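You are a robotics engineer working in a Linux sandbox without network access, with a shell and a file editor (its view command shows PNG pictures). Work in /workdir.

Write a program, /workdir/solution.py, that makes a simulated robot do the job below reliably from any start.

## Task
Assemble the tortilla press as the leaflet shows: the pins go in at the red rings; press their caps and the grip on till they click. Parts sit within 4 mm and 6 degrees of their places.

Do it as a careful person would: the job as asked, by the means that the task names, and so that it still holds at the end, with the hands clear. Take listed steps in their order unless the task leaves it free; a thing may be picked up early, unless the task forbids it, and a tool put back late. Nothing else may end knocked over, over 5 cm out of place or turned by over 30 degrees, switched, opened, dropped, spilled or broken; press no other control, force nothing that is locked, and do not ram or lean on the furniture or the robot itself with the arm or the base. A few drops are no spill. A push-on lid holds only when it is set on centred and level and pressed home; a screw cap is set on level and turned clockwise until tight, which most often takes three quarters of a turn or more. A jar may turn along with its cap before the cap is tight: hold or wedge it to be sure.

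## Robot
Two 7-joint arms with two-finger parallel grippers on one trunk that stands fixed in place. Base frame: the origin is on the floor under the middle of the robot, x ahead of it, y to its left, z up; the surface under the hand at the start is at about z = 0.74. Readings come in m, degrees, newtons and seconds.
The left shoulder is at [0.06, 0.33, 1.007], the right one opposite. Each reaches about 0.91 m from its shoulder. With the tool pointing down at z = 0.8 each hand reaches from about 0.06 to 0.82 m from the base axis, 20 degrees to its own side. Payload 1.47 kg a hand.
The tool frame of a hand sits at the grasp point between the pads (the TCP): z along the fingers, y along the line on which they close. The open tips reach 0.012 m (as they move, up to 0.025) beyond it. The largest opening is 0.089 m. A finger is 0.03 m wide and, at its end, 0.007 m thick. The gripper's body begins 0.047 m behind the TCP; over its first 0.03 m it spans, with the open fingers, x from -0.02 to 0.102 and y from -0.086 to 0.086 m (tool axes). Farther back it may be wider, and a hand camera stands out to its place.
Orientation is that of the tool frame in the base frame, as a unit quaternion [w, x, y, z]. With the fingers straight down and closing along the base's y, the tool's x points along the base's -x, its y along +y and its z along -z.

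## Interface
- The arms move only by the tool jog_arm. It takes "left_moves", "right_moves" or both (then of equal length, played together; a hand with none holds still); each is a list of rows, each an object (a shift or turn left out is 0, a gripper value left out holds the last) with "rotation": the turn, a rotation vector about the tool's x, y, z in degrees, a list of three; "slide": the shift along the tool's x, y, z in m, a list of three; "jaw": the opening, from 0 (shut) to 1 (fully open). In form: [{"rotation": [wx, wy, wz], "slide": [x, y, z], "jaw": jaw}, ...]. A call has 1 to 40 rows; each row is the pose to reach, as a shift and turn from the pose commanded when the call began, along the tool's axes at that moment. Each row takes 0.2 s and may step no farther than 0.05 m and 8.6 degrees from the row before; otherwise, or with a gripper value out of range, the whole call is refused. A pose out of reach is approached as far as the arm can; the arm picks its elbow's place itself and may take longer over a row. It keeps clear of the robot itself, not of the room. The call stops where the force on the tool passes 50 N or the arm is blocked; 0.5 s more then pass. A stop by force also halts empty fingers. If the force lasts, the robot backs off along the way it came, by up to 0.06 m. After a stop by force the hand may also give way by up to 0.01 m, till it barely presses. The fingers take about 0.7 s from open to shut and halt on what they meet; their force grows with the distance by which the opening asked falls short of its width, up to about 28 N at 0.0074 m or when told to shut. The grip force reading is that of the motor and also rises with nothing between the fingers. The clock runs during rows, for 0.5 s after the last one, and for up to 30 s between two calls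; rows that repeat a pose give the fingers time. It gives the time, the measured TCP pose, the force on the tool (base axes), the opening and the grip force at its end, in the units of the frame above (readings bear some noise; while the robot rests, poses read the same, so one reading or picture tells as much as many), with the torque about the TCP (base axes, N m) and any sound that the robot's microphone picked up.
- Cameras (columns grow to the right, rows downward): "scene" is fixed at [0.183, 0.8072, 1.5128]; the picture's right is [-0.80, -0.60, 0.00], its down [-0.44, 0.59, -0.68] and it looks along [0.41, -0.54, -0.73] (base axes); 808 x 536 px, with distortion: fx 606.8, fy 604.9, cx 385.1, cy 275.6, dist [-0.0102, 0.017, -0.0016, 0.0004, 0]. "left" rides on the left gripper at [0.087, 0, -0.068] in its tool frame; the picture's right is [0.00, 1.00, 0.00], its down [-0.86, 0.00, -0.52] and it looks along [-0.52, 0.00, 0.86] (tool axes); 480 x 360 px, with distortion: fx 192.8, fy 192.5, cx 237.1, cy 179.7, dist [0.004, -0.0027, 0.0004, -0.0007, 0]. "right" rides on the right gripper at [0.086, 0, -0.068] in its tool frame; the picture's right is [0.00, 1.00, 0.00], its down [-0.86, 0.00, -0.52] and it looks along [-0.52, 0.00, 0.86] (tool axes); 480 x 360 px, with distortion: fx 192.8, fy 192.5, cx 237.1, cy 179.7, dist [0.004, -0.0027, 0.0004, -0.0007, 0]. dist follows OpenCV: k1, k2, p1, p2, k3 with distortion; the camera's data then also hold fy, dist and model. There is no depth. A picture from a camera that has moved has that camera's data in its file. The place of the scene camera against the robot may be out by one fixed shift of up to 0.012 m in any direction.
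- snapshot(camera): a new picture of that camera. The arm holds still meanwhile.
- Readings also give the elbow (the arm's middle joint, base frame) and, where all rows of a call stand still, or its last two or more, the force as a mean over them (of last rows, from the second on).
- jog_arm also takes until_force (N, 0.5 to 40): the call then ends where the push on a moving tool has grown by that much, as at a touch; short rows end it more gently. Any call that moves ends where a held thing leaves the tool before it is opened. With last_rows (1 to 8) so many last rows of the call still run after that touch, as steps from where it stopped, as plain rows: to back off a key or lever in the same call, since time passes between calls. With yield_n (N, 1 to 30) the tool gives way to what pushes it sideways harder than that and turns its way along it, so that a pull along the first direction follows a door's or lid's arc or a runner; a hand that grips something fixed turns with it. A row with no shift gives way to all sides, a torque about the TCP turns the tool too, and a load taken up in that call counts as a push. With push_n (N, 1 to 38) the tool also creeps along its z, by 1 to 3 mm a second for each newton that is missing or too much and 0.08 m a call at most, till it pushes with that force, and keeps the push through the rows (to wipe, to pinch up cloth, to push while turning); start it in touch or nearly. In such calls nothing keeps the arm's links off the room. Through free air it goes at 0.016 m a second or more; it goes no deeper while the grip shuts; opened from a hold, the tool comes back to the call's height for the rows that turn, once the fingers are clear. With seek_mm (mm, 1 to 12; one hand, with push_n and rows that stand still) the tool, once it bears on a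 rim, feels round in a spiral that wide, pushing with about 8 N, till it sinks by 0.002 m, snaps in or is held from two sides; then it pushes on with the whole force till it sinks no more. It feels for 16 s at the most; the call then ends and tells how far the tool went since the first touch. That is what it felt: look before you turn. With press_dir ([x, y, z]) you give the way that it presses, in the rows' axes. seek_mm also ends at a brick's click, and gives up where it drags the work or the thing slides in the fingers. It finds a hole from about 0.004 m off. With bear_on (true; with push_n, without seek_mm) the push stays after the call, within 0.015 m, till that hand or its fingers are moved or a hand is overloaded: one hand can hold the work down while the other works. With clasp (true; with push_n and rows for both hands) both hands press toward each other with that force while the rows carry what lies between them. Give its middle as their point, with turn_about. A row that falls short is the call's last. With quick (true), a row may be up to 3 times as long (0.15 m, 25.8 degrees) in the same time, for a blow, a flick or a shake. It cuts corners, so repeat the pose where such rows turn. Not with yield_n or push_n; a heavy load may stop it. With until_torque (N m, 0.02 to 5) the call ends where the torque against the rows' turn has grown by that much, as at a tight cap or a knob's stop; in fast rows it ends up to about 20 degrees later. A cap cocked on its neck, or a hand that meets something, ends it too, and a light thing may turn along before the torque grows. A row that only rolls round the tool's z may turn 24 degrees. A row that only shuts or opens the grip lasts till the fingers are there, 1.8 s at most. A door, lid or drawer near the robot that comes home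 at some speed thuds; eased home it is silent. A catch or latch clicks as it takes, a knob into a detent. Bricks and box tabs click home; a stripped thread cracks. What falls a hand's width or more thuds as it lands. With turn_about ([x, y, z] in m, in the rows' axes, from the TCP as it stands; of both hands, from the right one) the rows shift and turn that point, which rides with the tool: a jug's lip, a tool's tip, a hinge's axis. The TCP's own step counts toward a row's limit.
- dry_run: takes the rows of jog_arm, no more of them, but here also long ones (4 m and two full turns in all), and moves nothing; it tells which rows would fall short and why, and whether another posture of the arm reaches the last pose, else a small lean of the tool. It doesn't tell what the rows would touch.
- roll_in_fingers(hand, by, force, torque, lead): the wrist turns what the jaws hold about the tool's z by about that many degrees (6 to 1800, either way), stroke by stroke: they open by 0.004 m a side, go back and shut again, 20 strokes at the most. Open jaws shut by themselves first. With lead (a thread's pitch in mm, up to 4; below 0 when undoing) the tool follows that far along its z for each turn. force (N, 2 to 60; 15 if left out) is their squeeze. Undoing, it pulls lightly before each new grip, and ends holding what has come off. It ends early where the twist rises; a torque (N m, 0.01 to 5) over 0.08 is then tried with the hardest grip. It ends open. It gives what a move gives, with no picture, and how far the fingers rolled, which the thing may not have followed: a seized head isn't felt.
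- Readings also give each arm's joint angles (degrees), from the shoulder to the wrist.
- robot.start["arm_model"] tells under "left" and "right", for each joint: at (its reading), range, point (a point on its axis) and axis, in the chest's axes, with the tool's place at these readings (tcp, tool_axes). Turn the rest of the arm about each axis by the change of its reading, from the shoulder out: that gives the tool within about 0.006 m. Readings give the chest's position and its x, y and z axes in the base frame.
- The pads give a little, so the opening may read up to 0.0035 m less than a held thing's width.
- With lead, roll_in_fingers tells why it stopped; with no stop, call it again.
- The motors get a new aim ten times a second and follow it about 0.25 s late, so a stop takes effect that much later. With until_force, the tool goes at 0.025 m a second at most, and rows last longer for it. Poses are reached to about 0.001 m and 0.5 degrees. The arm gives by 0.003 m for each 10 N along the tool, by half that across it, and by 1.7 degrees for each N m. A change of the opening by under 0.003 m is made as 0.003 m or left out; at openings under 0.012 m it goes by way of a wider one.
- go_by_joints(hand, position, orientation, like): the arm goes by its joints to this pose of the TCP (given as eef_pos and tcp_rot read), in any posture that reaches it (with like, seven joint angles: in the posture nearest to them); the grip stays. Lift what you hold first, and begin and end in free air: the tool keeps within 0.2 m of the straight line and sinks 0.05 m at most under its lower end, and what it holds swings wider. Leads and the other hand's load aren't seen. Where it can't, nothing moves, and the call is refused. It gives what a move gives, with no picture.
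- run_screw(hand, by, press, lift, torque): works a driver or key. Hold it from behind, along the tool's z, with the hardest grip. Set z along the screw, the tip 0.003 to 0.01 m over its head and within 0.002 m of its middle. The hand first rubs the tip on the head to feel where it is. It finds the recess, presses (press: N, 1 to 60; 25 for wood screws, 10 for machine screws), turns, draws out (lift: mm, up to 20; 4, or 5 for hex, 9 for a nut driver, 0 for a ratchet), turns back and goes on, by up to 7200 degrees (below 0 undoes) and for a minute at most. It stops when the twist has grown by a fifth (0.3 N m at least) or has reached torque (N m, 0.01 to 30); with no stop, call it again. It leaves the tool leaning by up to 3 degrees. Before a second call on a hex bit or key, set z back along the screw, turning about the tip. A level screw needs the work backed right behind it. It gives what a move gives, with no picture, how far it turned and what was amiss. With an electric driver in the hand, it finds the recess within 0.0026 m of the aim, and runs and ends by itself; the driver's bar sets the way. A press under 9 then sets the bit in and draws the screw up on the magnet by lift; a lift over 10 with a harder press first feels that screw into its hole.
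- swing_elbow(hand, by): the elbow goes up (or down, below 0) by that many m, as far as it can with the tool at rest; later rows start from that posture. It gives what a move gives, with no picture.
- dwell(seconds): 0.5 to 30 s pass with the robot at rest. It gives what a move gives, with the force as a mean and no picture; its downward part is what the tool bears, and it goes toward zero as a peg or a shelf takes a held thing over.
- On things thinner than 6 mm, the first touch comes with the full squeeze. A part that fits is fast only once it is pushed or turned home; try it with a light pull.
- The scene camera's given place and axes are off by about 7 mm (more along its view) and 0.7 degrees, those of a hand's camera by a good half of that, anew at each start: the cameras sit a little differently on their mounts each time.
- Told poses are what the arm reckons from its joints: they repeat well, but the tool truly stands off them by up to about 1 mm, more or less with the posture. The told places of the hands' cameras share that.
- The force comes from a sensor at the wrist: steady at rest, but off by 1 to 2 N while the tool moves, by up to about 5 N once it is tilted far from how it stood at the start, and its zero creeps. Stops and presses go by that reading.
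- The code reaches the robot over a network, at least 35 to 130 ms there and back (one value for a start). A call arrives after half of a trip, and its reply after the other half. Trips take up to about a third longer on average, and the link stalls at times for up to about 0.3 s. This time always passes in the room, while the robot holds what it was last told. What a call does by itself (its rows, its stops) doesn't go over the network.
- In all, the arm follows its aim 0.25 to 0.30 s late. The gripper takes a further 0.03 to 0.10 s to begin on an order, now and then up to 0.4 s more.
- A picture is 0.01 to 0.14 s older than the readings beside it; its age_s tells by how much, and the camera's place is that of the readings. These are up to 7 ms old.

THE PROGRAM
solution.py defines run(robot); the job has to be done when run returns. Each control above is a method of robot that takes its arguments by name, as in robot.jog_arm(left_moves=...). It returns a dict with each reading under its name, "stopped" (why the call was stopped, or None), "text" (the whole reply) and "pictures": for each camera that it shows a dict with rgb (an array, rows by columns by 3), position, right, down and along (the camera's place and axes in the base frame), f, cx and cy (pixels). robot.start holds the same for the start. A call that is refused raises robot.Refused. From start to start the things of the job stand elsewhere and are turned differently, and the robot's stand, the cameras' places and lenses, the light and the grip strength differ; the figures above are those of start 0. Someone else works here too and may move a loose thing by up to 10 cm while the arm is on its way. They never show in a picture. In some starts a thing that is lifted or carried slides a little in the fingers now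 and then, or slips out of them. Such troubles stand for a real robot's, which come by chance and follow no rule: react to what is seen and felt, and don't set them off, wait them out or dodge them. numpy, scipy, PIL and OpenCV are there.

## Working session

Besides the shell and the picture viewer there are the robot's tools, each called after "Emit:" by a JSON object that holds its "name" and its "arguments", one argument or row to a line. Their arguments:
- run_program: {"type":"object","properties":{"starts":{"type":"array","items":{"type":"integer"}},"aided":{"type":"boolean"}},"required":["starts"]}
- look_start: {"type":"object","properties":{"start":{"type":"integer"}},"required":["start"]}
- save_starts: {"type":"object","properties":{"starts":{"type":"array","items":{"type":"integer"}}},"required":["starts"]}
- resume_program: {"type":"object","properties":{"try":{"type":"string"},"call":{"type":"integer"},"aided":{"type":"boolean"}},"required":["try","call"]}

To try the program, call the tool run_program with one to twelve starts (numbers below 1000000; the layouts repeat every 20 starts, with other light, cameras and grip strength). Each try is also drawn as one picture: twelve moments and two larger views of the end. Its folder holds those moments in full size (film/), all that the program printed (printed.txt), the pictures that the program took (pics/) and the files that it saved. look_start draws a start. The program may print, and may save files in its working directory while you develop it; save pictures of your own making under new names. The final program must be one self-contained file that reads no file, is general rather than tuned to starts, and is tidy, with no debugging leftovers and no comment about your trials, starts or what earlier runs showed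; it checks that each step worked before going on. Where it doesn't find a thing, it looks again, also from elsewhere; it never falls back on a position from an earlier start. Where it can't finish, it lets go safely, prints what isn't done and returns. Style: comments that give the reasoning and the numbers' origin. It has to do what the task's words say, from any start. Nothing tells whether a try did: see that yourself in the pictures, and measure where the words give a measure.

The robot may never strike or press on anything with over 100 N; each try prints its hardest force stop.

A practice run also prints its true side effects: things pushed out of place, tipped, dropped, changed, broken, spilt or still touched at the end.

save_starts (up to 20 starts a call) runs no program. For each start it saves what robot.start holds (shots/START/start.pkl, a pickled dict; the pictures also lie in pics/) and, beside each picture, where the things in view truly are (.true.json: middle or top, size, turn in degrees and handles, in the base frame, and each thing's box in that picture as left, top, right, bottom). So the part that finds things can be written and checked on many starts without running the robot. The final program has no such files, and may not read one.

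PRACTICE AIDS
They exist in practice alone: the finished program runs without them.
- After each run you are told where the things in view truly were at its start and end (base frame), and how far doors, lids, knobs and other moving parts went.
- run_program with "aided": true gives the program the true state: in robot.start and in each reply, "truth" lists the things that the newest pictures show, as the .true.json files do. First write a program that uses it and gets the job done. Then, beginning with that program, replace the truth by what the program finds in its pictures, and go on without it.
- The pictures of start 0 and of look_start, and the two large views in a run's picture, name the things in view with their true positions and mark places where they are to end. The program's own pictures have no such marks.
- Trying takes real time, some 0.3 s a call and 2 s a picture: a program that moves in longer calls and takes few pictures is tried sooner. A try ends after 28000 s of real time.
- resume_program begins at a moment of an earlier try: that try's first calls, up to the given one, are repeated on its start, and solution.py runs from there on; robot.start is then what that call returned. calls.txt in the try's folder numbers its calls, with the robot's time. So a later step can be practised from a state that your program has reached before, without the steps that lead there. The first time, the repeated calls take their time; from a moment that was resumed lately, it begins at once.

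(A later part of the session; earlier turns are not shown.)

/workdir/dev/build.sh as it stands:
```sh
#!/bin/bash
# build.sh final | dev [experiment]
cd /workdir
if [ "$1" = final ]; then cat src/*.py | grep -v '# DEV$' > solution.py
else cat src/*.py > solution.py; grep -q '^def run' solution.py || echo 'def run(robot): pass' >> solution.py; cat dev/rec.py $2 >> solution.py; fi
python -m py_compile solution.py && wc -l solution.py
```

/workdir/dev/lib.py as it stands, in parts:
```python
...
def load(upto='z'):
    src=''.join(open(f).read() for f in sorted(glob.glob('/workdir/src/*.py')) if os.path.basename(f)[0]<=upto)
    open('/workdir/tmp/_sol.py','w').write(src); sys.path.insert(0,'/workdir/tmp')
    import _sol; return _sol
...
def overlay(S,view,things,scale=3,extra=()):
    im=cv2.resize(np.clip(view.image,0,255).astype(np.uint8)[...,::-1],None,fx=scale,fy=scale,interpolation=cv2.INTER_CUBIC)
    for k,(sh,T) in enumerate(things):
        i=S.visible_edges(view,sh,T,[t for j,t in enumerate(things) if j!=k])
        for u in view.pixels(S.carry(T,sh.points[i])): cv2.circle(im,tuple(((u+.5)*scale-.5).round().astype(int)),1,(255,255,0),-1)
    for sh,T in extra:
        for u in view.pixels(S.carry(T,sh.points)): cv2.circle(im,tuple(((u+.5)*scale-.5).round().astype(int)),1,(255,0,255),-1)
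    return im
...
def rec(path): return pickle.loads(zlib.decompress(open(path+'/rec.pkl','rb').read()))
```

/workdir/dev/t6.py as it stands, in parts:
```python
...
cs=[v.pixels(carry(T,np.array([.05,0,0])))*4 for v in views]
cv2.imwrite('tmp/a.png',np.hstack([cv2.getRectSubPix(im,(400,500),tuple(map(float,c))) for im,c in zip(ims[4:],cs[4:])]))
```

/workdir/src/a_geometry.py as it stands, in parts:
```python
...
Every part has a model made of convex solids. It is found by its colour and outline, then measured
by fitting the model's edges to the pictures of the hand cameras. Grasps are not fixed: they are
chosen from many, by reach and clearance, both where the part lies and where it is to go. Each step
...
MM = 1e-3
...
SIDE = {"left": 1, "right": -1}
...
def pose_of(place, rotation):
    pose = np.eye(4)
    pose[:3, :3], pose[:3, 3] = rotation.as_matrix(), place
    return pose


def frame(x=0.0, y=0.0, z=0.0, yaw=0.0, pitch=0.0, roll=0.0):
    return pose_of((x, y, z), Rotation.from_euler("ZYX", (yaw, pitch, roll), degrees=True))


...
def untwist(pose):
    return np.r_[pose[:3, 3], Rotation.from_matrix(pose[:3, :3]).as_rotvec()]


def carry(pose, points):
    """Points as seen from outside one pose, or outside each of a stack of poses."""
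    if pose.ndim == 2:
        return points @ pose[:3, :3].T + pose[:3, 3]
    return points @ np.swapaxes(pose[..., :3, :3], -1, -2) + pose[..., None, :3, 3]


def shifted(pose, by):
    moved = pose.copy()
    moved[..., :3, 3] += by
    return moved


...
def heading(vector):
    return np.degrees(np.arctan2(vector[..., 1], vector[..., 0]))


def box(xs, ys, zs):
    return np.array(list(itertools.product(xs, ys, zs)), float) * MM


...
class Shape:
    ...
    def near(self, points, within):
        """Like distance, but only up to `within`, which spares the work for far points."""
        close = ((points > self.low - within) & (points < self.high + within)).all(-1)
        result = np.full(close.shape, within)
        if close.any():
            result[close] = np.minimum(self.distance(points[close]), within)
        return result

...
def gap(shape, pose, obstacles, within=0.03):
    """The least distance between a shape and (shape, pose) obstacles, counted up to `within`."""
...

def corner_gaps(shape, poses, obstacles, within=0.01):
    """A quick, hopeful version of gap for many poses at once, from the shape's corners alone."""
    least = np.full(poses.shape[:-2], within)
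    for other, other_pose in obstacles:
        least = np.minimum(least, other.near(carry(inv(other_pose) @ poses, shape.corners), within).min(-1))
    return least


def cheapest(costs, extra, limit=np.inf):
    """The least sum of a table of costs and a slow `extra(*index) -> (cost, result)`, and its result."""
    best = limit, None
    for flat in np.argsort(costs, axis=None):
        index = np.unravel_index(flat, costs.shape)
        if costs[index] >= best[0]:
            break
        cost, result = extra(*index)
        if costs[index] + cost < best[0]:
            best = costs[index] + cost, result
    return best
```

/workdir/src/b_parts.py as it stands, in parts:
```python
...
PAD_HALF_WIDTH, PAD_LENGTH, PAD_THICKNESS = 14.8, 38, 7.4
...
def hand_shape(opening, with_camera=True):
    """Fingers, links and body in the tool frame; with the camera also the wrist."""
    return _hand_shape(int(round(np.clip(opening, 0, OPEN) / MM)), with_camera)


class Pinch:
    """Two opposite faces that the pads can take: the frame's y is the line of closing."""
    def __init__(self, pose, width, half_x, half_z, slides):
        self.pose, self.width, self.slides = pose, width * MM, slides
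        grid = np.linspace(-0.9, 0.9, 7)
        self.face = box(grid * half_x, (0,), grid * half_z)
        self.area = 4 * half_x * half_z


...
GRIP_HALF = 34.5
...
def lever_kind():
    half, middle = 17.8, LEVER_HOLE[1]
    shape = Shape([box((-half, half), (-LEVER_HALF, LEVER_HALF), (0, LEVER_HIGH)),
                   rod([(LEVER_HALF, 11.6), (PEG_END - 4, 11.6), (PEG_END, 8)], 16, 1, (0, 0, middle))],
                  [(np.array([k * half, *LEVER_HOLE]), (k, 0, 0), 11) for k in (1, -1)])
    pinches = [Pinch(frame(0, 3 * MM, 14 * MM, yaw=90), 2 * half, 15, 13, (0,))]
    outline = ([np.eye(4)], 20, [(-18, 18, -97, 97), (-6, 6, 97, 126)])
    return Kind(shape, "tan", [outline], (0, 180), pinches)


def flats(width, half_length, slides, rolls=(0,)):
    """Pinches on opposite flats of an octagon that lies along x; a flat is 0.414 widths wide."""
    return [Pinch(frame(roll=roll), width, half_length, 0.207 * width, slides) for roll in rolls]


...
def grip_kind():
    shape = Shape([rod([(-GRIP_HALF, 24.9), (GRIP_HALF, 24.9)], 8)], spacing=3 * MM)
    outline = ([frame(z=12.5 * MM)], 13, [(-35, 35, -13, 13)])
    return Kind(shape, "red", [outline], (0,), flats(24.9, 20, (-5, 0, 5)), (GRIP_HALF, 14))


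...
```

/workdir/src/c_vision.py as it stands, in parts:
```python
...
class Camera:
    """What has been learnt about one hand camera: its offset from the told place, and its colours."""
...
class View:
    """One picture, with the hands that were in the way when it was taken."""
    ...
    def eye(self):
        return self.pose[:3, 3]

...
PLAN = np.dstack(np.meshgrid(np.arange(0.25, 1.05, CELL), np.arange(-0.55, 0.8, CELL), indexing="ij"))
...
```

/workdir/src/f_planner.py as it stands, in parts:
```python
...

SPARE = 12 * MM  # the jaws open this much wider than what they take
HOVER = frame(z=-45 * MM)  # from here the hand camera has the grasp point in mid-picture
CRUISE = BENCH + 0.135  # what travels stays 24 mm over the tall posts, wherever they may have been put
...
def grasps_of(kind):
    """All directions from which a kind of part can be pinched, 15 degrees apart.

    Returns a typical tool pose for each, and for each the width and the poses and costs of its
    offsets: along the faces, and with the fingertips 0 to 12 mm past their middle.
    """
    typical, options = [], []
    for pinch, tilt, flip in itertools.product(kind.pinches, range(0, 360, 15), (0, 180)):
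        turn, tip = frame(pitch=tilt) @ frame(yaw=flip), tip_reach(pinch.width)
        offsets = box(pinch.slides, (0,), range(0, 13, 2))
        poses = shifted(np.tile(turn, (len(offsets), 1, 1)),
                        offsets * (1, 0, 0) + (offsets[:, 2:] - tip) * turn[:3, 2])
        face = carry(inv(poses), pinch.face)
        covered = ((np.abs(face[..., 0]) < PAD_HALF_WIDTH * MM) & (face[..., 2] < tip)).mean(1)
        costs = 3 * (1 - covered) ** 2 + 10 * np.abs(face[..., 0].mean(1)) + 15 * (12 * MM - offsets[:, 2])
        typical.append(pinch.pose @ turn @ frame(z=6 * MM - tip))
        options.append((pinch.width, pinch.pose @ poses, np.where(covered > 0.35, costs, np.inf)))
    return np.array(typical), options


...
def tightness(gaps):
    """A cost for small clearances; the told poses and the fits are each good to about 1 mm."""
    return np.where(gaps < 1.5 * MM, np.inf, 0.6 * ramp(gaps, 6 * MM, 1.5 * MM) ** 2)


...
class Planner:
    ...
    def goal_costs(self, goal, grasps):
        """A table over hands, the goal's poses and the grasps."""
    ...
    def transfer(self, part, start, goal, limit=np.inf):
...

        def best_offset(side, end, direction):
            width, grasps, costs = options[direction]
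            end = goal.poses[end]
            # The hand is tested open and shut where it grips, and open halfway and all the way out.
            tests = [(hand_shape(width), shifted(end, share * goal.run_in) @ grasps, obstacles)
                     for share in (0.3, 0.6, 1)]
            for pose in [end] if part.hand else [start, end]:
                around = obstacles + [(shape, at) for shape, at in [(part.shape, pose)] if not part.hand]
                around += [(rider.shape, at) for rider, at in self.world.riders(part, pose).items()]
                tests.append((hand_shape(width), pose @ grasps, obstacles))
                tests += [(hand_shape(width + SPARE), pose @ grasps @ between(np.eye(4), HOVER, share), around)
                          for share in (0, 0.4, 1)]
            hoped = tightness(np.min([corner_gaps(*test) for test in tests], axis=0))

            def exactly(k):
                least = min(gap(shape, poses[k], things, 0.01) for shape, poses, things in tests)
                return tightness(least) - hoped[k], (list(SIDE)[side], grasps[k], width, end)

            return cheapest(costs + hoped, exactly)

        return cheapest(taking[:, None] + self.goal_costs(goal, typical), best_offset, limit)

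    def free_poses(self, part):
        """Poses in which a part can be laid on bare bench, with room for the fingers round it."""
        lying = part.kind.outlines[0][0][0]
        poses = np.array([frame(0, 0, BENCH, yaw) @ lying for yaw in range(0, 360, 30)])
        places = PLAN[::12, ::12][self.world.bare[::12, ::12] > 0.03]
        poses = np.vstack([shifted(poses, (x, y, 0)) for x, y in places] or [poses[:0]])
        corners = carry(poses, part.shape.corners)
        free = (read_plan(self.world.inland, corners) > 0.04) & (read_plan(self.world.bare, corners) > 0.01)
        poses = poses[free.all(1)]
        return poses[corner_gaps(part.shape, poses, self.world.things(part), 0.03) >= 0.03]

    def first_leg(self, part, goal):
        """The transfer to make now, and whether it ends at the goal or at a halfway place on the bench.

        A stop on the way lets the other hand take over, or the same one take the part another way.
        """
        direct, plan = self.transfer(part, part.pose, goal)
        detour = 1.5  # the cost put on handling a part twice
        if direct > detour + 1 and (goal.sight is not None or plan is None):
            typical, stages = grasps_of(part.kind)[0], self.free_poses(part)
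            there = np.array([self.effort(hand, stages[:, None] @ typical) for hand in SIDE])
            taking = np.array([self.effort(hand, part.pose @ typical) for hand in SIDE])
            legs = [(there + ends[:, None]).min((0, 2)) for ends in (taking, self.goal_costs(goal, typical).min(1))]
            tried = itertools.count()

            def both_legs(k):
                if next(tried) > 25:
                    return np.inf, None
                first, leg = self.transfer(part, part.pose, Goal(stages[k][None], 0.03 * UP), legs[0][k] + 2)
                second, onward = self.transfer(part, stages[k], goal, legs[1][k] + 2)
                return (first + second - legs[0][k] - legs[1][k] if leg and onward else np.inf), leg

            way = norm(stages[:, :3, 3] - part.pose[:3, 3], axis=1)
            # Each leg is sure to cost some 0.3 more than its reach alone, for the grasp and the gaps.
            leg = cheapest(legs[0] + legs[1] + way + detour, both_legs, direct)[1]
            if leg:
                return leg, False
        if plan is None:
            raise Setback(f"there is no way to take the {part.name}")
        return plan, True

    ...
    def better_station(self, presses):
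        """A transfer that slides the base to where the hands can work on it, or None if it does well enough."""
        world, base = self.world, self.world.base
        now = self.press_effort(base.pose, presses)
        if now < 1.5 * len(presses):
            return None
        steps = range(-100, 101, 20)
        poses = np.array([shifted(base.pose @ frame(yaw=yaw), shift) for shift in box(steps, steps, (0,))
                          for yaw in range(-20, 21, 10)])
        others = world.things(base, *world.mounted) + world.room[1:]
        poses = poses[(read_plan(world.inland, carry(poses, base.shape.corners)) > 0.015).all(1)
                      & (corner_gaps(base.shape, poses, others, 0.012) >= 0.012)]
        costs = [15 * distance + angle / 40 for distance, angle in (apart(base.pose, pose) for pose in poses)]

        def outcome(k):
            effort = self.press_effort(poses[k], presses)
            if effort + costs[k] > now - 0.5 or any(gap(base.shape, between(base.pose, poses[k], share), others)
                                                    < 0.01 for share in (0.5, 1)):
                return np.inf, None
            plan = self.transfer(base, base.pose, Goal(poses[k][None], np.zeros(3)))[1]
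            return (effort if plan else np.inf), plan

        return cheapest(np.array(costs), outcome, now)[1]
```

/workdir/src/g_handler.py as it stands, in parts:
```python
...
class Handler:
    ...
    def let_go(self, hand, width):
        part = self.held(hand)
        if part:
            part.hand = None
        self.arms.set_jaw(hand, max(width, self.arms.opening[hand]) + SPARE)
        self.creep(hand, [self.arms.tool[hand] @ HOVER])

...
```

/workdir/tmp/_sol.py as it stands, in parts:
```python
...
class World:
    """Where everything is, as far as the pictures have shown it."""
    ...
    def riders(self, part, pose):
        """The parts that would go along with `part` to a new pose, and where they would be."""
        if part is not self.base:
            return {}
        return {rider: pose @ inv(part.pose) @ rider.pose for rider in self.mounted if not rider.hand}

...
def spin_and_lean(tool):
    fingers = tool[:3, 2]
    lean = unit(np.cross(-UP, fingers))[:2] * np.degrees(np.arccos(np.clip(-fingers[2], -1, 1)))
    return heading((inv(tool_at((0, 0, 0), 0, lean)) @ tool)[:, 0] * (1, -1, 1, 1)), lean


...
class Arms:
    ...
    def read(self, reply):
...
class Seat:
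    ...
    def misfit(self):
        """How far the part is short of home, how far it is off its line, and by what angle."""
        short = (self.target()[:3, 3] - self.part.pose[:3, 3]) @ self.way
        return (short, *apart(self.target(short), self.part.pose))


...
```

```bash
cd /workdir; python - <<'E'
p='src/b_parts.py'; s=open(p).read()
s=s.replace('''        grid = np.linspace(-0.9, 0.9, 7)
        self.face = box(grid * half_x, (0,), grid * half_z)
        self.area = 4 * half_x * half_z
''','''        self.face = box(np.arange(1 - half_x, half_x, 2), (0,), np.linspace(-0.9, 0.9, 7) * half_z)
        self.most_covered = min(1, PAD_HALF_WIDTH / half_x)
''')
s=s.replace("pinches = [Pinch(frame(0, 3 * MM, 14 * MM, yaw=90), 2 * half, 15, 13, (0,))]","pinches = [Pinch(frame(0, 3 * MM, 14 * MM, yaw=90), 2 * half, 94, 13, range(-30, 61, 15))]")
s=s.replace("flats(24.9, 20, (-5, 0, 5))","flats(24.9, GRIP_HALF, range(-15, 16, 5))")
open(p,'w').write(s)

p='src/a_geometry.py'; s=open(p).read()
old=s[s.index('def cheapest('):]
s=s.replace(old,'''def cheapest(costs, extra, limit=np.inf, slack=0.0):
    """The least sum of a table of costs and a slow `extra(*index) -> (cost, result)`, and its result.

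    Once there is a result, entries that could beat it by no more than `slack` are passed over.
    """
    best = limit, None
    for flat in np.argsort(costs, axis=None):
        index = np.unravel_index(flat, costs.shape)
        if costs[index] + slack * (best[1] is not None) >= best[0]:
            break
        cost, result = extra(*index)
        if costs[index] + cost < best[0]:
            best = costs[index] + cost, result
    return best
''')
old=s[s.index('def corner_gaps('):s.index('def cheapest(')]
s=s.replace(old,'''def corner_gaps(shape, poses, obstacles, within=0.01):
    """A quick, hopeful version of gap for many poses at once, from the shape's corners alone."""
    corners = carry(poses, shape.corners)
    low, high = corners.reshape(-1, 3).min(0, initial=9), corners.reshape(-1, 3).max(0, initial=-9)
    least = np.full(poses.shape[:-2], within)
    for other, pose in obstacles:
        span = carry(pose, other.corners)
        if (span.min(0) < high + within).all() and (span.max(0) > low - within).all():
            least = np.minimum(least, other.near(carry(inv(pose), corners), within).min(-1))
    return least


''')
open(p,'w').write(s)

p='src/f_planner.py'; s=open(p).read()
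s=s.replace('SPARE = 12 * MM  # the jaws open this much wider than what they take','SPARE, RELEASE = 9 * MM, 5 * MM  # the jaws open this much wider than a part, to take it and to leave it')
s=s.replace('''(face[..., 2] < tip)).mean(1)
''','''(face[..., 2] < tip)).mean(1)
        covered = np.minimum(covered / pinch.most_covered, 1)
''')
old=s[s.index('        def best_offset('):s.index('    def free_poses(')]
s=s.replace(old,'''        def best_offset(side, end, direction):
            width, grasps, costs = options[direction]
            end = goal.poses[end]
            # The hand is tested shut on its run in, and open on its ways to the part and from it.
            tests = [(hand_shape(width), shifted(end, share * goal.run_in), np.eye(4), obstacles)
                     for share in (0, 0.5, 1)]
            for pose, spare in [(end, RELEASE)] + [(start, SPARE)] * (not part.hand):
                around = obstacles + [(rider.shape, at) for rider, at in self.world.riders(part, pose).items()]
                tests += [(hand_shape(width + spare), pose, back, around) for back in (np.eye(4), HALF_HOVER, HOVER)]
            tests.append((hand_shape(width + 14 * MM), np.eye(4), np.eye(4), [(part.shape, np.eye(4))]))
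            hoped = np.where(np.isfinite(costs), 0.0, np.inf)
            for shape, pose, back, things in tests:
                able = np.isfinite(hoped)
                hoped[able] = np.maximum(hoped[able], tightness(corner_gaps(shape, pose @ grasps[able] @ back, things)))

            def exactly(k):
                least = min(gap(shape, pose @ grasps[k] @ back, things, 0.006) for shape, pose, back, things in tests)
                return tightness(least) - hoped[k], (list(SIDE)[side], grasps[k], width, end)

            return cheapest(costs + hoped, exactly, slack=0.2)

        return cheapest(taking[:, None] + self.goal_costs(goal, typical), best_offset, limit, slack=0.6)

''')
s=s.replace("HOVER = frame(z=-45 * MM)  # from here the hand camera has the grasp point in mid-picture","HALF_HOVER, HOVER = frame(z=-20 * MM), frame(z=-45 * MM)  # the latter has the grasp point in mid-picture")
s=s.replace('''            # Each leg is sure to cost some 0.3 more than its reach alone, for the grasp and the gaps.
            leg = cheapest(legs[0] + legs[1] + way + detour, both_legs, direct)[1]''','''            leg = cheapest(legs[0] + legs[1] + way + detour, both_legs, direct - 0.6, slack=1.5)[1]''')
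s=s.replace("if direct > detour + 1 and","if direct > detour + 1.5 and")
s=s.replace("return cheapest(np.array(costs), outcome, now)[1]","return cheapest(np.array(costs), outcome, now, slack=0.5 * len(presses))[1]")
open(p,'w').write(s)
p='src/g_handler.py'; s=open(p).read()
s=s.replace("max(width, self.arms.opening[hand]) + SPARE)","max(width, self.arms.opening[hand]) + RELEASE)")
open(p,'w').write(s)
E
(python dev/t7.py 20 21 25 28 > tmp/o1.txt 2>&1 &) ; python dev/t7.py 22 23 32 39 > tmp/o2.txt 2>&1; sleep 20; cat tmp/o1.txt tmp/o2.txt
```

```text
20 12s base:0.3/-0 lid:1.2/1 ever:0.2/-0 grip:0.2/-0 pin:1.0/-0 pin:1.5/0 cap:0.2/-1 cap:0.3/0 rest:0.1/0
  press effort [0.93, 0.16, 0.96]
   lid  [0.1] l -113/0>-179/0 tip[0.0, 22.0] 0s
   lid's pin  [3.0] l 86/15>95/33 tip[-8.0, -2.0] 2s
   pin's cap  [1.8] l -113/15>-91/21 tip[-5.0, -4.0] prop 103/52 0.8 0s
   lever  [1.1] l 180/15>-179/15 tip[0.0, 8.0] 0s
   ver's pin  [0.8] r 86/15>91/15 tip[-10.0, -8.0] 0s
   pin's cap  [1.3] l -60/15>-89/15 tip[-5.0, -4.0] prop 91/30 0.2 1s
   grip  [1.4] l -155/15>-179/15 tip[9.0, -4.0] prop -7/41 0.4 0s
21 14s base:0.2/-0 lid:1.6/-0 ever:1.1/0 grip:1.4/-0 pin:0.9/-0 pin:0.4/-1 cap:1.0/-1 cap:2.2/5 rest:0.8/-0
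  press effort [0.2, 0.23, 0.74]
   lid  [0.1] l 72/0>173/0 tip[0.0, 22.0] 0s
   lid's pin  [4.6] r -108/15>-120/12 tip[1.0, -4.0] stage[0.43 0.23] [1.2] l 60/12>-97/15 tip[-8.0, -4.0] 1s
   pin's cap  [1.1] r -59/15>81/21 tip[-5.0, -4.0] prop -99/21 0.1 1s
   lever  [0.7] l 1/0>173/0 tip[0.0, 6.0] 0s
   ver's pin  [4.6] r -109/0>-120/3 tip[0.0, -4.0] stage[ 0.43 -0.1 ] [1.0] l 60/12>-99/21 tip[-10.0, -6.0] 1s
   pin's cap  [1.1] r -70/15>85/21 tip[-5.0, -4.0] prop -99/21 0.2 0s
   grip  [3.6] r 177/15>-5/21 tip[-1.0, -2.0] prop 175/21 2.4 4s
25 12s base:1.6/0 lid:2.4/0 ever:1.1/-0 grip:1.5/0 pin:1.9/0 pin:2.0/0 cap:2.3/0 cap:0.5/1 rest:0.4/1
  press effort [inf, 0.2, 0.79]
  drag left [-0.02 -0.02] -10 [1.1, 0.24, 0.82] 7.1s
   lid  [0.1] l -89/0>-180/0 tip[0.0, 22.0] 0s
   lid's pin  [1.6] l 85/15>92/21 tip[-10.0, -8.0] 0s
   pin's cap  [2.2] l -57/15>-92/21 tip[-5.0, -4.0] prop 103/52 1.0 0s
   lever  [0.6] l 176/15>-180/15 tip[0.0, 8.0] 0s
   ver's pin  [0.8] l 85/15>90/15 tip[-10.0, -8.0] 0s
   pin's cap  [2.2] l -96/15>-90/15 tip[-5.0, -4.0] prop 90/30 0.2 1s
   grip  [5.3] l 156/30>150/30 tip[-1.0, -2.0] stage[0.7  0.05] [1.2] l 150/15>-178/21 tip[-1.0, -2.0] prop -8/41 0.3 0s
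28 11s base:0.5/-0 lid:0.8/0 ever:0.8/0 grip:0.6/-0 pin:0.6/-1 pin:1.5/-1 cap:0.8/-0 cap:0.7/-1 rest:1.0/-0
  press effort [0.7, 0.45, 0.09]
   lid  [0.1] l 91/0>92/0 tip[0.0, 22.0] 0s
   lid's pin  [0.9] r 75/15>4/21 tip[-10.0, -8.0] 0s
   pin's cap  [0.6] r -65/0>-178/15 tip[-9.0, -4.0] prop 6/33 0.2 1s
   lever  [0.7] l 176/15>92/15 tip[0.0, 8.0] 0s
   ver's pin  [3.6] r -105/0>-120/3 tip[0.0, -4.0] stage[ 0.52 -0.25] [1.0] r 60/12>-0/21 tip[-10.0, -6.0] 0s
   pin's cap  [2.3] r -120/0>-178/45 tip[-9.0, -4.0] prop -0/21 0.8 1s
   grip  [0.6] r 163/0>92/0 tip[0.0, -6.0] prop -88/15 0.0 0s
22 13s base:0.3/-0 lid:1.4/0 ever:0.9/0 grip:1.6/0 pin:0.8/-0 pin:1.0/-0 cap:0.3/-2 cap:0.3/-0 rest:1.0/-0
  press effort [0.4, 0.22, 0.82]
   lid  [0.4] l -29/0>174/0 tip[0.0, 22.0] 0s
   lid's pin  [1.6] r 77/15>86/21 tip[-10.0, -8.0] 0s
   pin's cap  [inf] r -168/30>150/30 tip[-1.0, 0.0] stage[0.49 0.02] [1.0] l -120/0>-96/15 tip[-6.0, -6.0] prop 92/41 0.5 2s
   lever  [0.7] l -180/15>174/15 tip[0.0, 8.0] 0s
   ver's pin  [0.9] r 77/15>82/21 tip[-10.0, -8.0] 0s
   pin's cap  [3.4] r -91/15>-90/47 tip[-13.0, -2.0] prop 86/21 1.5 10s
   grip  [2.0] l -153/15>174/15 tip[-1.0, -4.0] prop -15/41 0.4 0s
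23 13s base:0.7/-0 lid:0.9/-0 ever:1.0/0 grip:0.8/0 pin:0.7/-1 pin:1.1/-0 cap:1.4/-4 cap:1.7/-2 rest:0.9/-0
  press effort [0.19, 0.11, 0.73]
   lid  [0.1] l 158/0>179/0 tip[0.0, 22.0] 0s
   lid's pin  [0.9] r 92/15>91/21 tip[-10.0, -8.0] 0s
   pin's cap  [inf] r 171/15>-60/15 tip[-1.0, -2.0] stage[ 0.52 -0.07] [1.0] l 30/15>-93/21 tip[-5.0, -4.0] prop 93/33 0.2 1s
   lever  [0.5] r 176/15>179/15 tip[0.0, 8.0] 0s
   ver's pin  [0.7] r 93/15>89/15 tip[-10.0, -8.0] 0s
   pin's cap  [3.2] r -59/15>-98/47 tip[-5.0, -4.0] prop 93/33 1.8 9s
   grip  [1.1] l -172/15>-179/21 tip[-1.0, -2.0] prop -5/33 0.2 0s
32 12s base:0.6/0 lid:1.2/0 ever:0.8/-0 grip:0.5/0 pin:1.2/1 pin:1.7/1 cap:2.0/-0 cap:0.2/-1 rest:0.8/0
  press effort [0.32, 0.12, 0.74]
   lid  [0.4] l 43/0>179/0 tip[0.0, 22.0] 0s
   lid's pin  [1.1] r 86/15>91/21 tip[-10.0, -8.0] 0s
   pin's cap  [inf] r -115/15>-120/15 tip[-7.0, -2.0] stage[ 0.49 -0.13] [1.1] l -120/15>-93/21 tip[-5.0, -4.0] prop 93/33 0.2 2s
   lever  [0.5] r 180/15>179/15 tip[0.0, 8.0] 0s
   ver's pin  [0.7] r 86/15>89/15 tip[-10.0, -8.0] 0s
   pin's cap  [2.4] r -118/15>-85/47 tip[-13.0, -2.0] prop 93/33 1.1 1s
   grip  [6.8] r -170/45>180/45 tip[-5.0, 0.0] stage[ 0.61 -0.07] [1.1] l 180/15>-179/21 tip[-1.0, -2.0] prop -5/33 0.2 2s
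39 11s base:1.7/-0 lid:1.4/-0 ever:1.5/0 grip:1.0/-1 pin:1.3/0 pin:1.2/1 cap:0.5/-5 cap:0.7/1 rest:1.0/0
  press effort [0.74, 0.11, 1.03]
   lid  [0.3] l -149/15>179/15 tip[0.0, 24.0] 0s
   lid's pin  [2.3] r 96/15>93/33 tip[-8.0, -2.0] 0s
   pin's cap  [3.5] l -73/15>-93/21 tip[-5.0, -4.0] prop 97/41 0.6 8s
   lever  [1.0] l 178/15>179/15 tip[0.0, 12.0] 1s
   ver's pin  [0.7] r 97/15>89/15 tip[-10.0, -8.0] 0s
   pin's cap  [2.4] r -57/0>-91/45 tip[-9.0, -4.0] prop 91/21 1.8 1s
   grip  [5.9] r -167/15>150/15 tip[-1.0, -4.0] stage[ 0.61 -0.07] [2.4] l 150/15>-179/21 tip[-1.0, -2.0] prop -5/33 0.3 1s
```

```bash
cd /workdir; cat > dev/rec.py <<'E'

# ---- development recorder (not part of the final program)
import pickle as _pk, time as _tm, traceback as _tb, zlib as _zl, builtins as _bi
_F=None
def _log(*a): _F.write(' '.join(map(str,a))+'\n'); _F.flush()
def print(*a): _bi.print(f'#{len(_R.log)}',*a); _log('PRINT',*a)
def _d(T):
    sp,l=spin_and_lean(T); return f'{(T[:3,3]*1000).round(1).tolist()} {sp:.0f}/{norm(l):.0f}'
class _Rec:
    def __init__(s,robot): s.r=robot; s.start=robot.start; s.Refused=robot.Refused; s.log=[]; s.fits=[]; s.n=0
    def __getattr__(s,name):
        def call(**k):
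            try: r=getattr(s.r,name)(**k)
            except s.Refused as e: s.log.append((name,k,'REFUSED '+str(e))); print('   REFUSED',name,e); raise
            s.log.append((name,k,r)); n=len(s.log)
            if name=='dry_run':
                if 'every row is in reach' not in r['text']: _log('  #',n,'dry',r['text'][-300:].replace('\n',' '))
            elif name=='snapshot': _log('  #',n,'snap',k['camera'])
            else:
                extra=[l for l in r['text'].split('\n') if l and not l.startswith(('time_s','left_','right_','chest','left joints','right joints'))]
                hs=[h for h in SIDE if h+'_moves' in k or k.get('hand')==h]; o=''
                for h in hs:
                    w,x,y,z=r[h+'_tcp_rot']; T=pose_of(r[h+'_eef_pos'],Rotation.from_quat([x,y,z,w]))
                    o+=f" {h[0].upper()} {_d(T)} w{r[h+'_width']*1000:.1f} F{r.get(h+'_mean force',r[h+'_force'])}"+(f" el{np.round(r[h+'_elbow'],2).tolist()}" if 'until_force' not in k and len(hs)==1 else '')
                _log('  #',n,f"t{r.get('time_s'):.0f}",name.replace('jog_arm','jog'),k.get('until_force',''),o,' | '.join(extra)[:230])
            return r
        return call
def _hook(cls,name,after=None,before=None):
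    f=getattr(cls,name)
    def g(self,*a,**k):
        if before: before(self,*a,**k)
        r=f(self,*a,**k)
        if after: after(self,r,*a,**k)
        return r
    setattr(cls,name,g)
def _view(self,r,*a,**k): r.n=len(_R.log)
_hook(Handler,'view_of',_view)
def _fit(self,r,part,guesses,views,*a,**k):
    if r[1] is None: return
    _R.fits.append((len(_R.log),[v.n for v in views],[v.camera.offset for v in views],part.name,r[0],r[1],guesses[0]))
    if len(views)<5:
        d=untwist(inv(guesses[0])@r[1]); _log(f'      fit {part.name} {r[0]:.2f}',(d[:3]*1000).round(1).tolist(),np.degrees(d[3:]).round(1).tolist())
_hook(World,'best_fit',_fit)
def _state(self,tag):
    _log(tag,' '.join(f"{p.name}{(p.pose[:3,3]*1000).round().astype(int).tolist()}/{heading(p.pose[:,0]):.0f}" if p.pose is not None else p.name+'?' for p in self.world.parts))
_hook(Handler,'survey',lambda self,r:_state(self,'SURVEY'))
_hook(Assembly,'complete',lambda self,r,seat:_log('DONE' if r else 'FAILED',seat.name,np.round(np.multiply(seat.misfit(),(1000,1000,1)),1) if seat.part.pose is not None else None),lambda self,seat:_log('STEP',seat.name))
_hook(Planner,'first_leg',lambda self,r,part,goal:_log(' PLAN',part.name,r[0][0],_d(part.pose@r[0][1]),'->',_d(r[0][3]@r[0][1]),'final' if r[1] else 'stage'))
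for _n in ('guide','press','back_up','examine'): _hook(Assembly,_n,None,lambda self,seat,*a,_n=_n:_log(' '+_n.upper(),np.round(np.multiply(seat.misfit(),(1000,1000,1)),1)))
for _n in ('locate','find_mouth','pick','lay_down'): _hook(Handler,_n,None,lambda self,part,*a,_n=_n:_log(' '+_n.upper(),part.name))
_bs=bore_shade
def bore_shade(*a):
    r=_bs(*a); _log('      shade',r); return r
_run=run
def run(robot):
    global _R,_F
    _F=open('log.txt','w'); _R=_Rec(robot); t=_tm.time()
    try: (_experiment if '_experiment' in globals() else _run)(_R)
    except Exception: print(_tb.format_exc())
    finally:
        print('calls',len(_R.log),'real',round(_tm.time()-t),'cpu',round(_tm.process_time()))
        open('rec.pkl','wb').write(_zl.compress(_pk.dumps((dict(robot.start),_R.log)),1))
        _pk.dump(_R.fits,open('fits.pkl','wb'))
E
cat > dev/show.py <<'E'
# show.py run_dir scale cols n[@x0,y0,x1,y1] ... : snapshots by call number, with the fits made on them
import sys; sys.path.insert(0,'dev')
from lib import *
S=load('h'); globals().update({k:v for k,v in vars(S).items() if not k.startswith('__')})
d=sys.argv[1]; sc=float(sys.argv[2]); cols=int(sys.argv[3]); s,log=rec(d); fits=pickle.load(open(d+'/fits.pkl','rb')); w=World(); shapes={p.name:p.shape for p in w.parts+[w.rest]}
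ims=[]
for a in sys.argv[4:]:
    raw=a.endswith('r'); a=a.rstrip('r'); n=int(a.split('@')[0]); name,k,r=log[n-1]; c=k['camera']
    last=[x[2] for x in log[:n] if x[0]=='jog_arm'][-1]; cam=Camera(); v=View(r['pictures'][c],cam,last[c+'_width']); th={}
    v.image=r['pictures'][c]['rgb'].astype(np.float32)
    for m,ns,offs,pn,score,T,g in fits:
        if n in ns and m<=n+0:
            cam.offset=offs[ns.index(n)]
            if pn not in th or score>th[pn][0]-0.08*0: th[pn]=(score,T)
    im=overlay(S,v,[] if raw else [(shapes[p],T) for p,(q,T) in th.items()],sc)
    if '@' in a: x0,y0,x1,y1=(int(float(q)*sc) for q in a.split('@')[1].split(',')); im=im[y0:y1,x0:x1].copy()
    cv2.putText(im,f'{n} '+' '.join(f'{p} {q:.2f}' for p,(q,T) in th.items()),(4,14),0,0.5,(0,255,0),1); ims.append(im)
h=max(i.shape[0] for i in ims); wd=max(i.shape[1] for i in ims)
ims=[np.pad(i,((0,h-i.shape[0]),(0,wd-i.shape[1]),(0,0))) for i in ims]; ims+=[ims[0]*0]*(-len(ims)%cols)
cv2.imwrite('tmp/a.png',np.vstack([np.hstack(ims[k:k+cols]) for k in range(0,len(ims),cols)]))
E
dev/build.sh dev
```

```text
1854 solution.py
```

Emit:
{"name": "run_program", "arguments": {
  "starts": [23,28]
}}

```text
start 23: the program ran to its end; ended at 160 s after 70 calls; force stops 0; side effects: press pin1 is still touched; picture: runs/006_start23/film.png
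truly, at the start (base frame, m): press base middle [0.584, 0.074, 0.796], turned -91.0 degrees; press lid middle [0.586, 0.352, 0.763], turned -112.0 degrees; press lever middle [0.674, -0.118, 0.754], turned -94.0 degrees; hinge pin middle [0.475, -0.19, 0.76], turned -87.0 degrees; hinge pin middle [0.529, -0.188, 0.76], turned -87.0 degrees; lever grip middle [0.597, -0.058, 0.752], turned -82.0 degrees; end cap middle [0.704, -0.269, 0.751], turned 0.0 degrees; end cap middle [0.731, -0.208, 0.751], turned 40.0 degrees; pin rest middle [0.502, -0.184, 0.75], turned -87.0 degrees
truly, at the end (base frame, m): press base middle [0.584, 0.074, 0.796], turned -91.0 degrees; press lid middle [0.604, 0.073, 0.793], turned -92.0 degrees; press lever middle [0.674, -0.118, 0.754], turned -94.0 degrees; hinge pin middle [0.475, -0.19, 0.76], turned -105.0 degrees; hinge pin middle [0.698, -0.048, 0.791], turned 165.0 degrees; lever grip middle [0.597, -0.058, 0.752], turned -82.0 degrees; end cap middle [0.704, -0.269, 0.751], turned 0.0 degrees; end cap middle [0.731, -0.208, 0.751], turned 40.0 degrees; pin rest middle [0.502, -0.184, 0.75], turned -87.0 degrees; pressure knob middle [0.56, 0.645, 0.779], turned -90.0 degrees; drip pan middle [0.575, 0.555, 0.752], turned 0.0 degrees; parts board middle [0.56, 0.705, 0.758], turned -90.0 degrees; crank handle middle [0.675, 0.651, 0.752], turned 148.0 degrees; wringer crank middle [0.677, 0.74, 0.751], turned 0.0 degrees
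#70 lid's pin: the base is not where it was
#70 calls 70 real 154 cpu 16

start 28: the program ran to its end; ended at 168 s after 71 calls; force stops 0; side effects: press pin1 is still touched; picture: runs/006_start28/film.png
truly, at the start (base frame, m): press base middle [0.519, 0.132, 0.796], turned -178.0 degrees; press lid middle [0.538, 0.407, 0.763], turned -179.0 degrees; press lever middle [0.612, -0.051, 0.754], turned -94.0 degrees; hinge pin middle [0.422, -0.184, 0.76], turned -104.0 degrees; hinge pin middle [0.474, -0.197, 0.76], turned -104.0 degrees; lever grip middle [0.682, -0.136, 0.752], turned -107.0 degrees; end cap middle [0.596, -0.159, 0.751], turned 34.0 degrees; end cap middle [0.544, -0.206, 0.751], turned -21.0 degrees; pin rest middle [0.449, -0.185, 0.75], turned -104.0 degrees
truly, at the end (base frame, m): press base middle [0.519, 0.132, 0.796], turned -178.0 degrees; press lid middle [0.521, 0.112, 0.793], turned -179.0 degrees; press lever middle [0.612, -0.051, 0.754], turned -94.0 degrees; hinge pin middle [0.422, -0.184, 0.76], turned -122.0 degrees; hinge pin middle [0.403, 0.012, 0.793], turned 92.0 degrees; lever grip middle [0.682, -0.136, 0.752], turned -107.0 degrees; end cap middle [0.596, -0.159, 0.751], turned 34.0 degrees; end cap middle [0.544, -0.206, 0.751], turned -21.0 degrees; pin rest middle [0.449, -0.185, 0.75], turned -104.0 degrees; pressure knob middle [0.56, 0.695, 0.779], turned -90.0 degrees; drip pan middle [0.575, 0.605, 0.752], turned 0.0 degrees; parts board middle [0.56, 0.755, 0.758], turned -90.0 degrees; crank handle middle [0.675, 0.701, 0.752], turned 148.0 degrees
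#71 lid's pin: the base is not where it was
#71 calls 71 real 165 cpu 16
```

```bash
cd /workdir; sed -n '/SURVEY/,$p' runs/006_start23/log.txt | cut -c1-200; wc -l src/*
```

```text
SURVEY base[583, 74, 740]/-91 lid[567, 359, 740]/-112 lever[660, -118, 739]/-94 grip[597, -59, 752]/8 pin[531, -237, 760]/93 pin[477, -240, 760]/92 cap[704, -271, 750]/82 cap[732, -209, 750]/119
STEP lid
 PLAN lid left [575.4, 355.5, 785.9] 158/0 -> [592.3, 73.4, 815.4] 179/0 final
 PICK lid
  # 27 t65 jog   R [435.2, -424.5, 989.4] -157/0 w88.7 F[-0.17, -0.77, 0.31] el[0.02, -0.36, 1.3] 
  # 28 t68 jog   R [399.8, -519.9, 999.7] -130/0 w88.7 F[-0.16, -0.52, 0.47] el[0.0, -0.37, 1.3] 
  # 29 t70 go_by_joints   R [399.6, -519.5, 999.3] -130/0 w88.7 F[-0.4, -0.4, 0.5] el[0.03, -0.32, 1.3] 
  # 31 t73 jog   L [575.4, 355.8, 886.4] 158/0 w44.8 F[0.2, -0.67, -0.12] el[0.18, 0.35, 1.28] 
  # 32 t77 jog 10.0  L [575.3, 355.5, 830.8] 158/0 w44.8 F[0.1, 0.01, 0.15] 
  # 33 snap left
      fit lid 0.66 [-0.1, -0.0, 0.1] [0.0, -0.1, 0.0]
  # 34 t80 jog 10.0  L [575.3, 355.8, 786.0] 158/0 w44.8 F[-0.19, -0.34, -0.01] 
  # 35 t81 jog   L [575.3, 355.9, 786.2] 158/0 w36.0 F[-0.22, -0.24, 0.18] el[0.22, 0.36, 1.25] 
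  # 36 t88 jog 10.0  L [575.4, 356.1, 921.7] 158/0 w36.0 F[-0.11, -0.13, -4.59] 
  # 38 t91 jog   L [592.5, 73.4, 923.4] 178/0 w36.0 F[-0.07, -0.37, -4.85] el[0.23, 0.28, 1.25] 
  # 39 t93 jog 10.0  L [591.7, 73.4, 907.2] 179/0 w36.0 F[0.2, -0.26, -4.42] 
  # 40 snap left
      fit lid 0.14 [-0.0, -0.5, -0.5] [0.4, 0.0, 0.0]
      fit lid 0.57 [-0.0, -0.5, -4.8] [-0.3, -0.0, 0.0]
  # 42 t98 jog   R [654.8, -74.8, 931.2] 150/40 w88.7 F[0.1, -0.96, -0.79] el[0.26, -0.32, 1.23] 
  # 43 snap right
 GUIDE [87.   1.   0.5]
  # 44 snap right
      fit base 0.53 [-0.8, 0.2, -0.1] [-0.0, 0.0, -0.3]
      fit lid 0.67 [-0.8, 0.8, 0.7] [-0.1, 0.6, -0.1]
      fit lid 0.66 [-0.7, 0.9, 0.7] [-0.1, 0.5, -0.1]
  # 45 t103 jog 4.0  L [591.9, 73.4, 867.9] 178/1 w36.0 F[-0.34, -0.4, -4.63] 
  # 46 snap right
      fit base 0.55 [0.3, -0.1, -0.1] [0.0, 0.0, 0.1]
      fit lid 0.66 [-0.4, -0.4, 0.1] [-0.2, 0.2, -0.1]
      fit lid 0.66 [-0.5, -0.4, 0.1] [-0.3, 0.3, -0.0]
  # 47 t108 jog 4.0  L [592.4, 73.9, 821.9] 178/1 w36.0 F[-0.2, 0.1, -4.7] stopped in row 19 (left hand): the force on the tool changed by as much as was asked; the commanded pose now lies on the row'
  # 48 t109 jog   L [592.6, 73.6, 822.2] 178/1 w40.9 F[0.04, -0.27, -0.68] el[0.25, 0.28, 1.23] 
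  # 49 t112 jog 10.0  L [591.8, 74.2, 867.1] 178/1 w40.9 F[0.25, -0.19, -0.31] 
 EXAMINE [2.4 1.1 0.4]
  # 51 t117 jog   R [400.7, -520.0, 1000.1] -130/0 w88.7 F[-0.65, -0.73, 0.79] el[0.03, -0.32, 1.3] 
  # 52 t118 go_by_joints   R [400.7, -520.0, 1000.1] -130/0 w88.7 F[-0.6, -0.8, 0.9] el[0.03, -0.32, 1.3] 
  # 53 t120 jog 10.0  L [591.7, 74.2, 898.7] 178/1 w40.9 F[-0.23, -0.1, -0.15] 
  # 55 t124 jog   L [517.3, 52.1, 943.7] -150/20 w88.4 F[0.37, -0.14, 0.48] el[0.12, 0.29, 1.3] 
  # 56 snap left
      fit base 0.72 [0.6, -0.4, -0.1] [0.0, -0.0, 0.3]
      fit lid 0.81 [1.5, -0.0, -1.4] [0.0, -0.6, -0.1]
DONE lid [1.  0.8 0.4]
STEP lid's pin
 PLAN pin right [531.7, -253.5, 776.2] 93/15 -> [693.9, 5.0, 810.1] 91/21 final
 PICK pin
  # 58 t129 jog   L [400.9, 519.7, 1001.3] 130/0 w88.4 F[-0.04, -0.31, 0.15] el[0.01, 0.37, 1.3] 
  # 59 t131 go_by_joints   L [400.8, 519.9, 1001.5] 130/0 w88.4 F[0.3, -0.3, 0.2] el[0.03, 0.32, 1.3] 
  # 61 t138 jog   R [532.1, -264.9, 890.6] 93/15 w29.5 F[-0.28, -0.59, 0.51] el[0.15, -0.34, 1.29] 
  # 62 t141 jog 10.0  R [532.1, -264.8, 818.9] 92/15 w29.5 F[-0.02, -0.84, 0.59] 
  # 63 snap right
      fit pin 0.52 [1.5, -0.4, -0.0] [0.0, 0.0, 0.4]
  # 64 t145 jog 10.0  R [532.3, -251.7, 776.8] 93/15 w29.5 F[-0.09, -0.8, 0.42] 
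  # 65 t146 jog   R [532.3, -251.7, 776.9] 93/15 w21.2 F[-0.11, -0.86, 0.51] el[0.21, -0.35, 1.26] 
  # 66 t152 jog 10.0  R [532.5, -251.3, 902.9] 93/15 w21.2 F[-0.05, -0.86, -0.47] 
  # 68 t155 jog   R [691.2, -113.2, 906.6] 91/21 w21.2 F[0.29, -0.94, -0.38] el[0.25, -0.31, 1.24] 
  # 69 t160 jog 10.0  R [690.9, -112.1, 810.0] 90/22 w21.2 F[-0.07, -0.89, -0.39] 
 GUIDE [117.4   0.6   0.3]
  # 70 snap right
      fit base 0.22 [-6.6, 1.9, -0.0] [-0.0, -0.0, -1.9]
PRINT lid's pin: the base is not where it was
FAILED lid's pin [1.175e+02 1.000e-01 3.000e-01]
PRINT calls 70 real 154 cpu 16
  211 src/a_geometry.py
  158 src/b_parts.py
  396 src/c_vision.py
  147 src/d_world.py
  137 src/e_arms.py
  268 src/f_planner.py
  286 src/g_handler.py
  188 src/h_job.py
 1791 total
```

```bash
cd /workdir; python dev/show.py runs/006_start23 1.35 3 33 40 44 56 63 70; sed -n '/STEP lid$/,$p' runs/006_start28/log.txt | grep -v "jog  \|go_by" | cut -c1-170
```

```text
STEP lid
 PLAN lid left [537.5, 418.4, 785.7] 91/0 -> [519.6, 122.7, 815.1] 92/0 final
 PICK lid
  # 31 t75 jog 10.0  L [537.6, 418.2, 831.1] 91/0 w44.5 F[0.47, 0.33, -0.21] 
  # 32 snap left
      fit lid 0.59 [0.3, -0.2, -0.1] [0.0, -0.0, 0.0]
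  # 33 t78 jog 10.0  L [538.1, 418.4, 786.3] 91/0 w44.5 F[0.4, 0.25, -0.17] 
  # 35 t86 jog 10.0  L [537.7, 418.8, 921.8] 91/0 w36.1 F[0.42, -0.01, -4.77] 
  # 38 t91 jog 10.0  L [519.0, 122.5, 907.9] 92/0 w36.1 F[0.67, 0.08, -4.59] 
  # 39 snap left
      fit lid 0.56 [0.3, 0.8, 1.2] [-0.1, -0.0, -0.0]
      fit lid 0.51 [0.3, 1.0, 1.3] [-0.3, -0.0, -0.0]
  # 42 snap right
 GUIDE [93.2  1.   0.5]
  # 43 snap right
      fit base 0.66 [-0.5, -0.4, 0.1] [-0.0, 0.0, 0.0]
      fit lid 0.60 [-0.2, -0.3, 0.6] [0.2, 0.4, 0.1]
      fit lid 0.59 [-0.4, -0.3, 0.9] [0.1, 0.3, 0.1]
  # 44 t101 jog 4.0  L [520.5, 122.9, 862.3] 92/0 w36.1 F[0.56, 0.22, -4.65] 
  # 45 snap right
      fit base 0.72 [-0.0, 0.0, 0.0] [0.0, 0.0, -0.0]
      fit lid 0.70 [0.0, -0.5, 0.0] [-0.3, -0.1, 0.2]
      fit lid 0.71 [-0.0, -0.5, 0.1] [-0.4, -0.1, 0.2]
  # 46 t106 jog 4.0  L [520.8, 123.2, 816.2] 91/0 w36.1 F[-0.1, 0.8, -2.2] stopped in row 19 (left hand): the force on the tool changed by as much as was asked; the comma
  # 48 t110 jog 10.0  L [521.5, 123.4, 861.6] 91/0 w40.9 F[0.51, 0.19, -0.01] 
 EXAMINE [2.  0.7 0.6]
  # 52 t119 jog 10.0  L [521.0, 122.6, 898.3] 91/0 w40.9 F[0.51, 0.23, 0.07] 
  # 55 snap left
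      fit base 0.70 [0.3, 0.5, -0.2] [-0.0, 0.0, 0.0]
      fit lid 0.78 [0.1, 0.4, -1.6] [0.0, -0.2, -0.1]
DONE lid [0.3 0.5 0.7]
STEP lid's pin
 PLAN pin right [457.8, -260.9, 776.6] 76/15 -> [456.8, 17.5, 809.8] 4/21 final
 PICK pin
  # 58 t128 jog 10.0  L [399.8, 520.0, 999.5] 130/0 w88.8 F[0.36, 0.14, -0.11] 
  # 62 t140 jog 10.0  R [455.0, -271.9, 819.6] 75/15 w29.7 F[-0.21, 0.03, 0.49] 
  # 63 snap right
      fit pin 0.65 [1.6, 0.2, 0.0] [-0.0, -0.0, 0.1]
  # 64 t143 jog 10.0  R [458.7, -259.0, 776.4] 75/15 w29.7 F[-0.32, -0.21, 0.52] 
  # 66 t150 jog 10.0  R [458.6, -258.9, 903.5] 75/15 w21.3 F[-0.45, -0.21, 0.03] 
  # 70 t168 jog 10.0  R [338.4, 14.2, 809.5] 4/21 w21.3 F[-0.28, -0.09, -0.22] 
 GUIDE [118.8   0.4   0.5]
  # 71 snap right
      fit base 0.27 [2.3, 1.4, -0.3] [-0.1, -0.0, -5.4]
PRINT lid's pin: the base is not where it was
FAILED lid's pin [118.8   0.4   0.4]
PRINT calls 71 real 165 cpu 16
```

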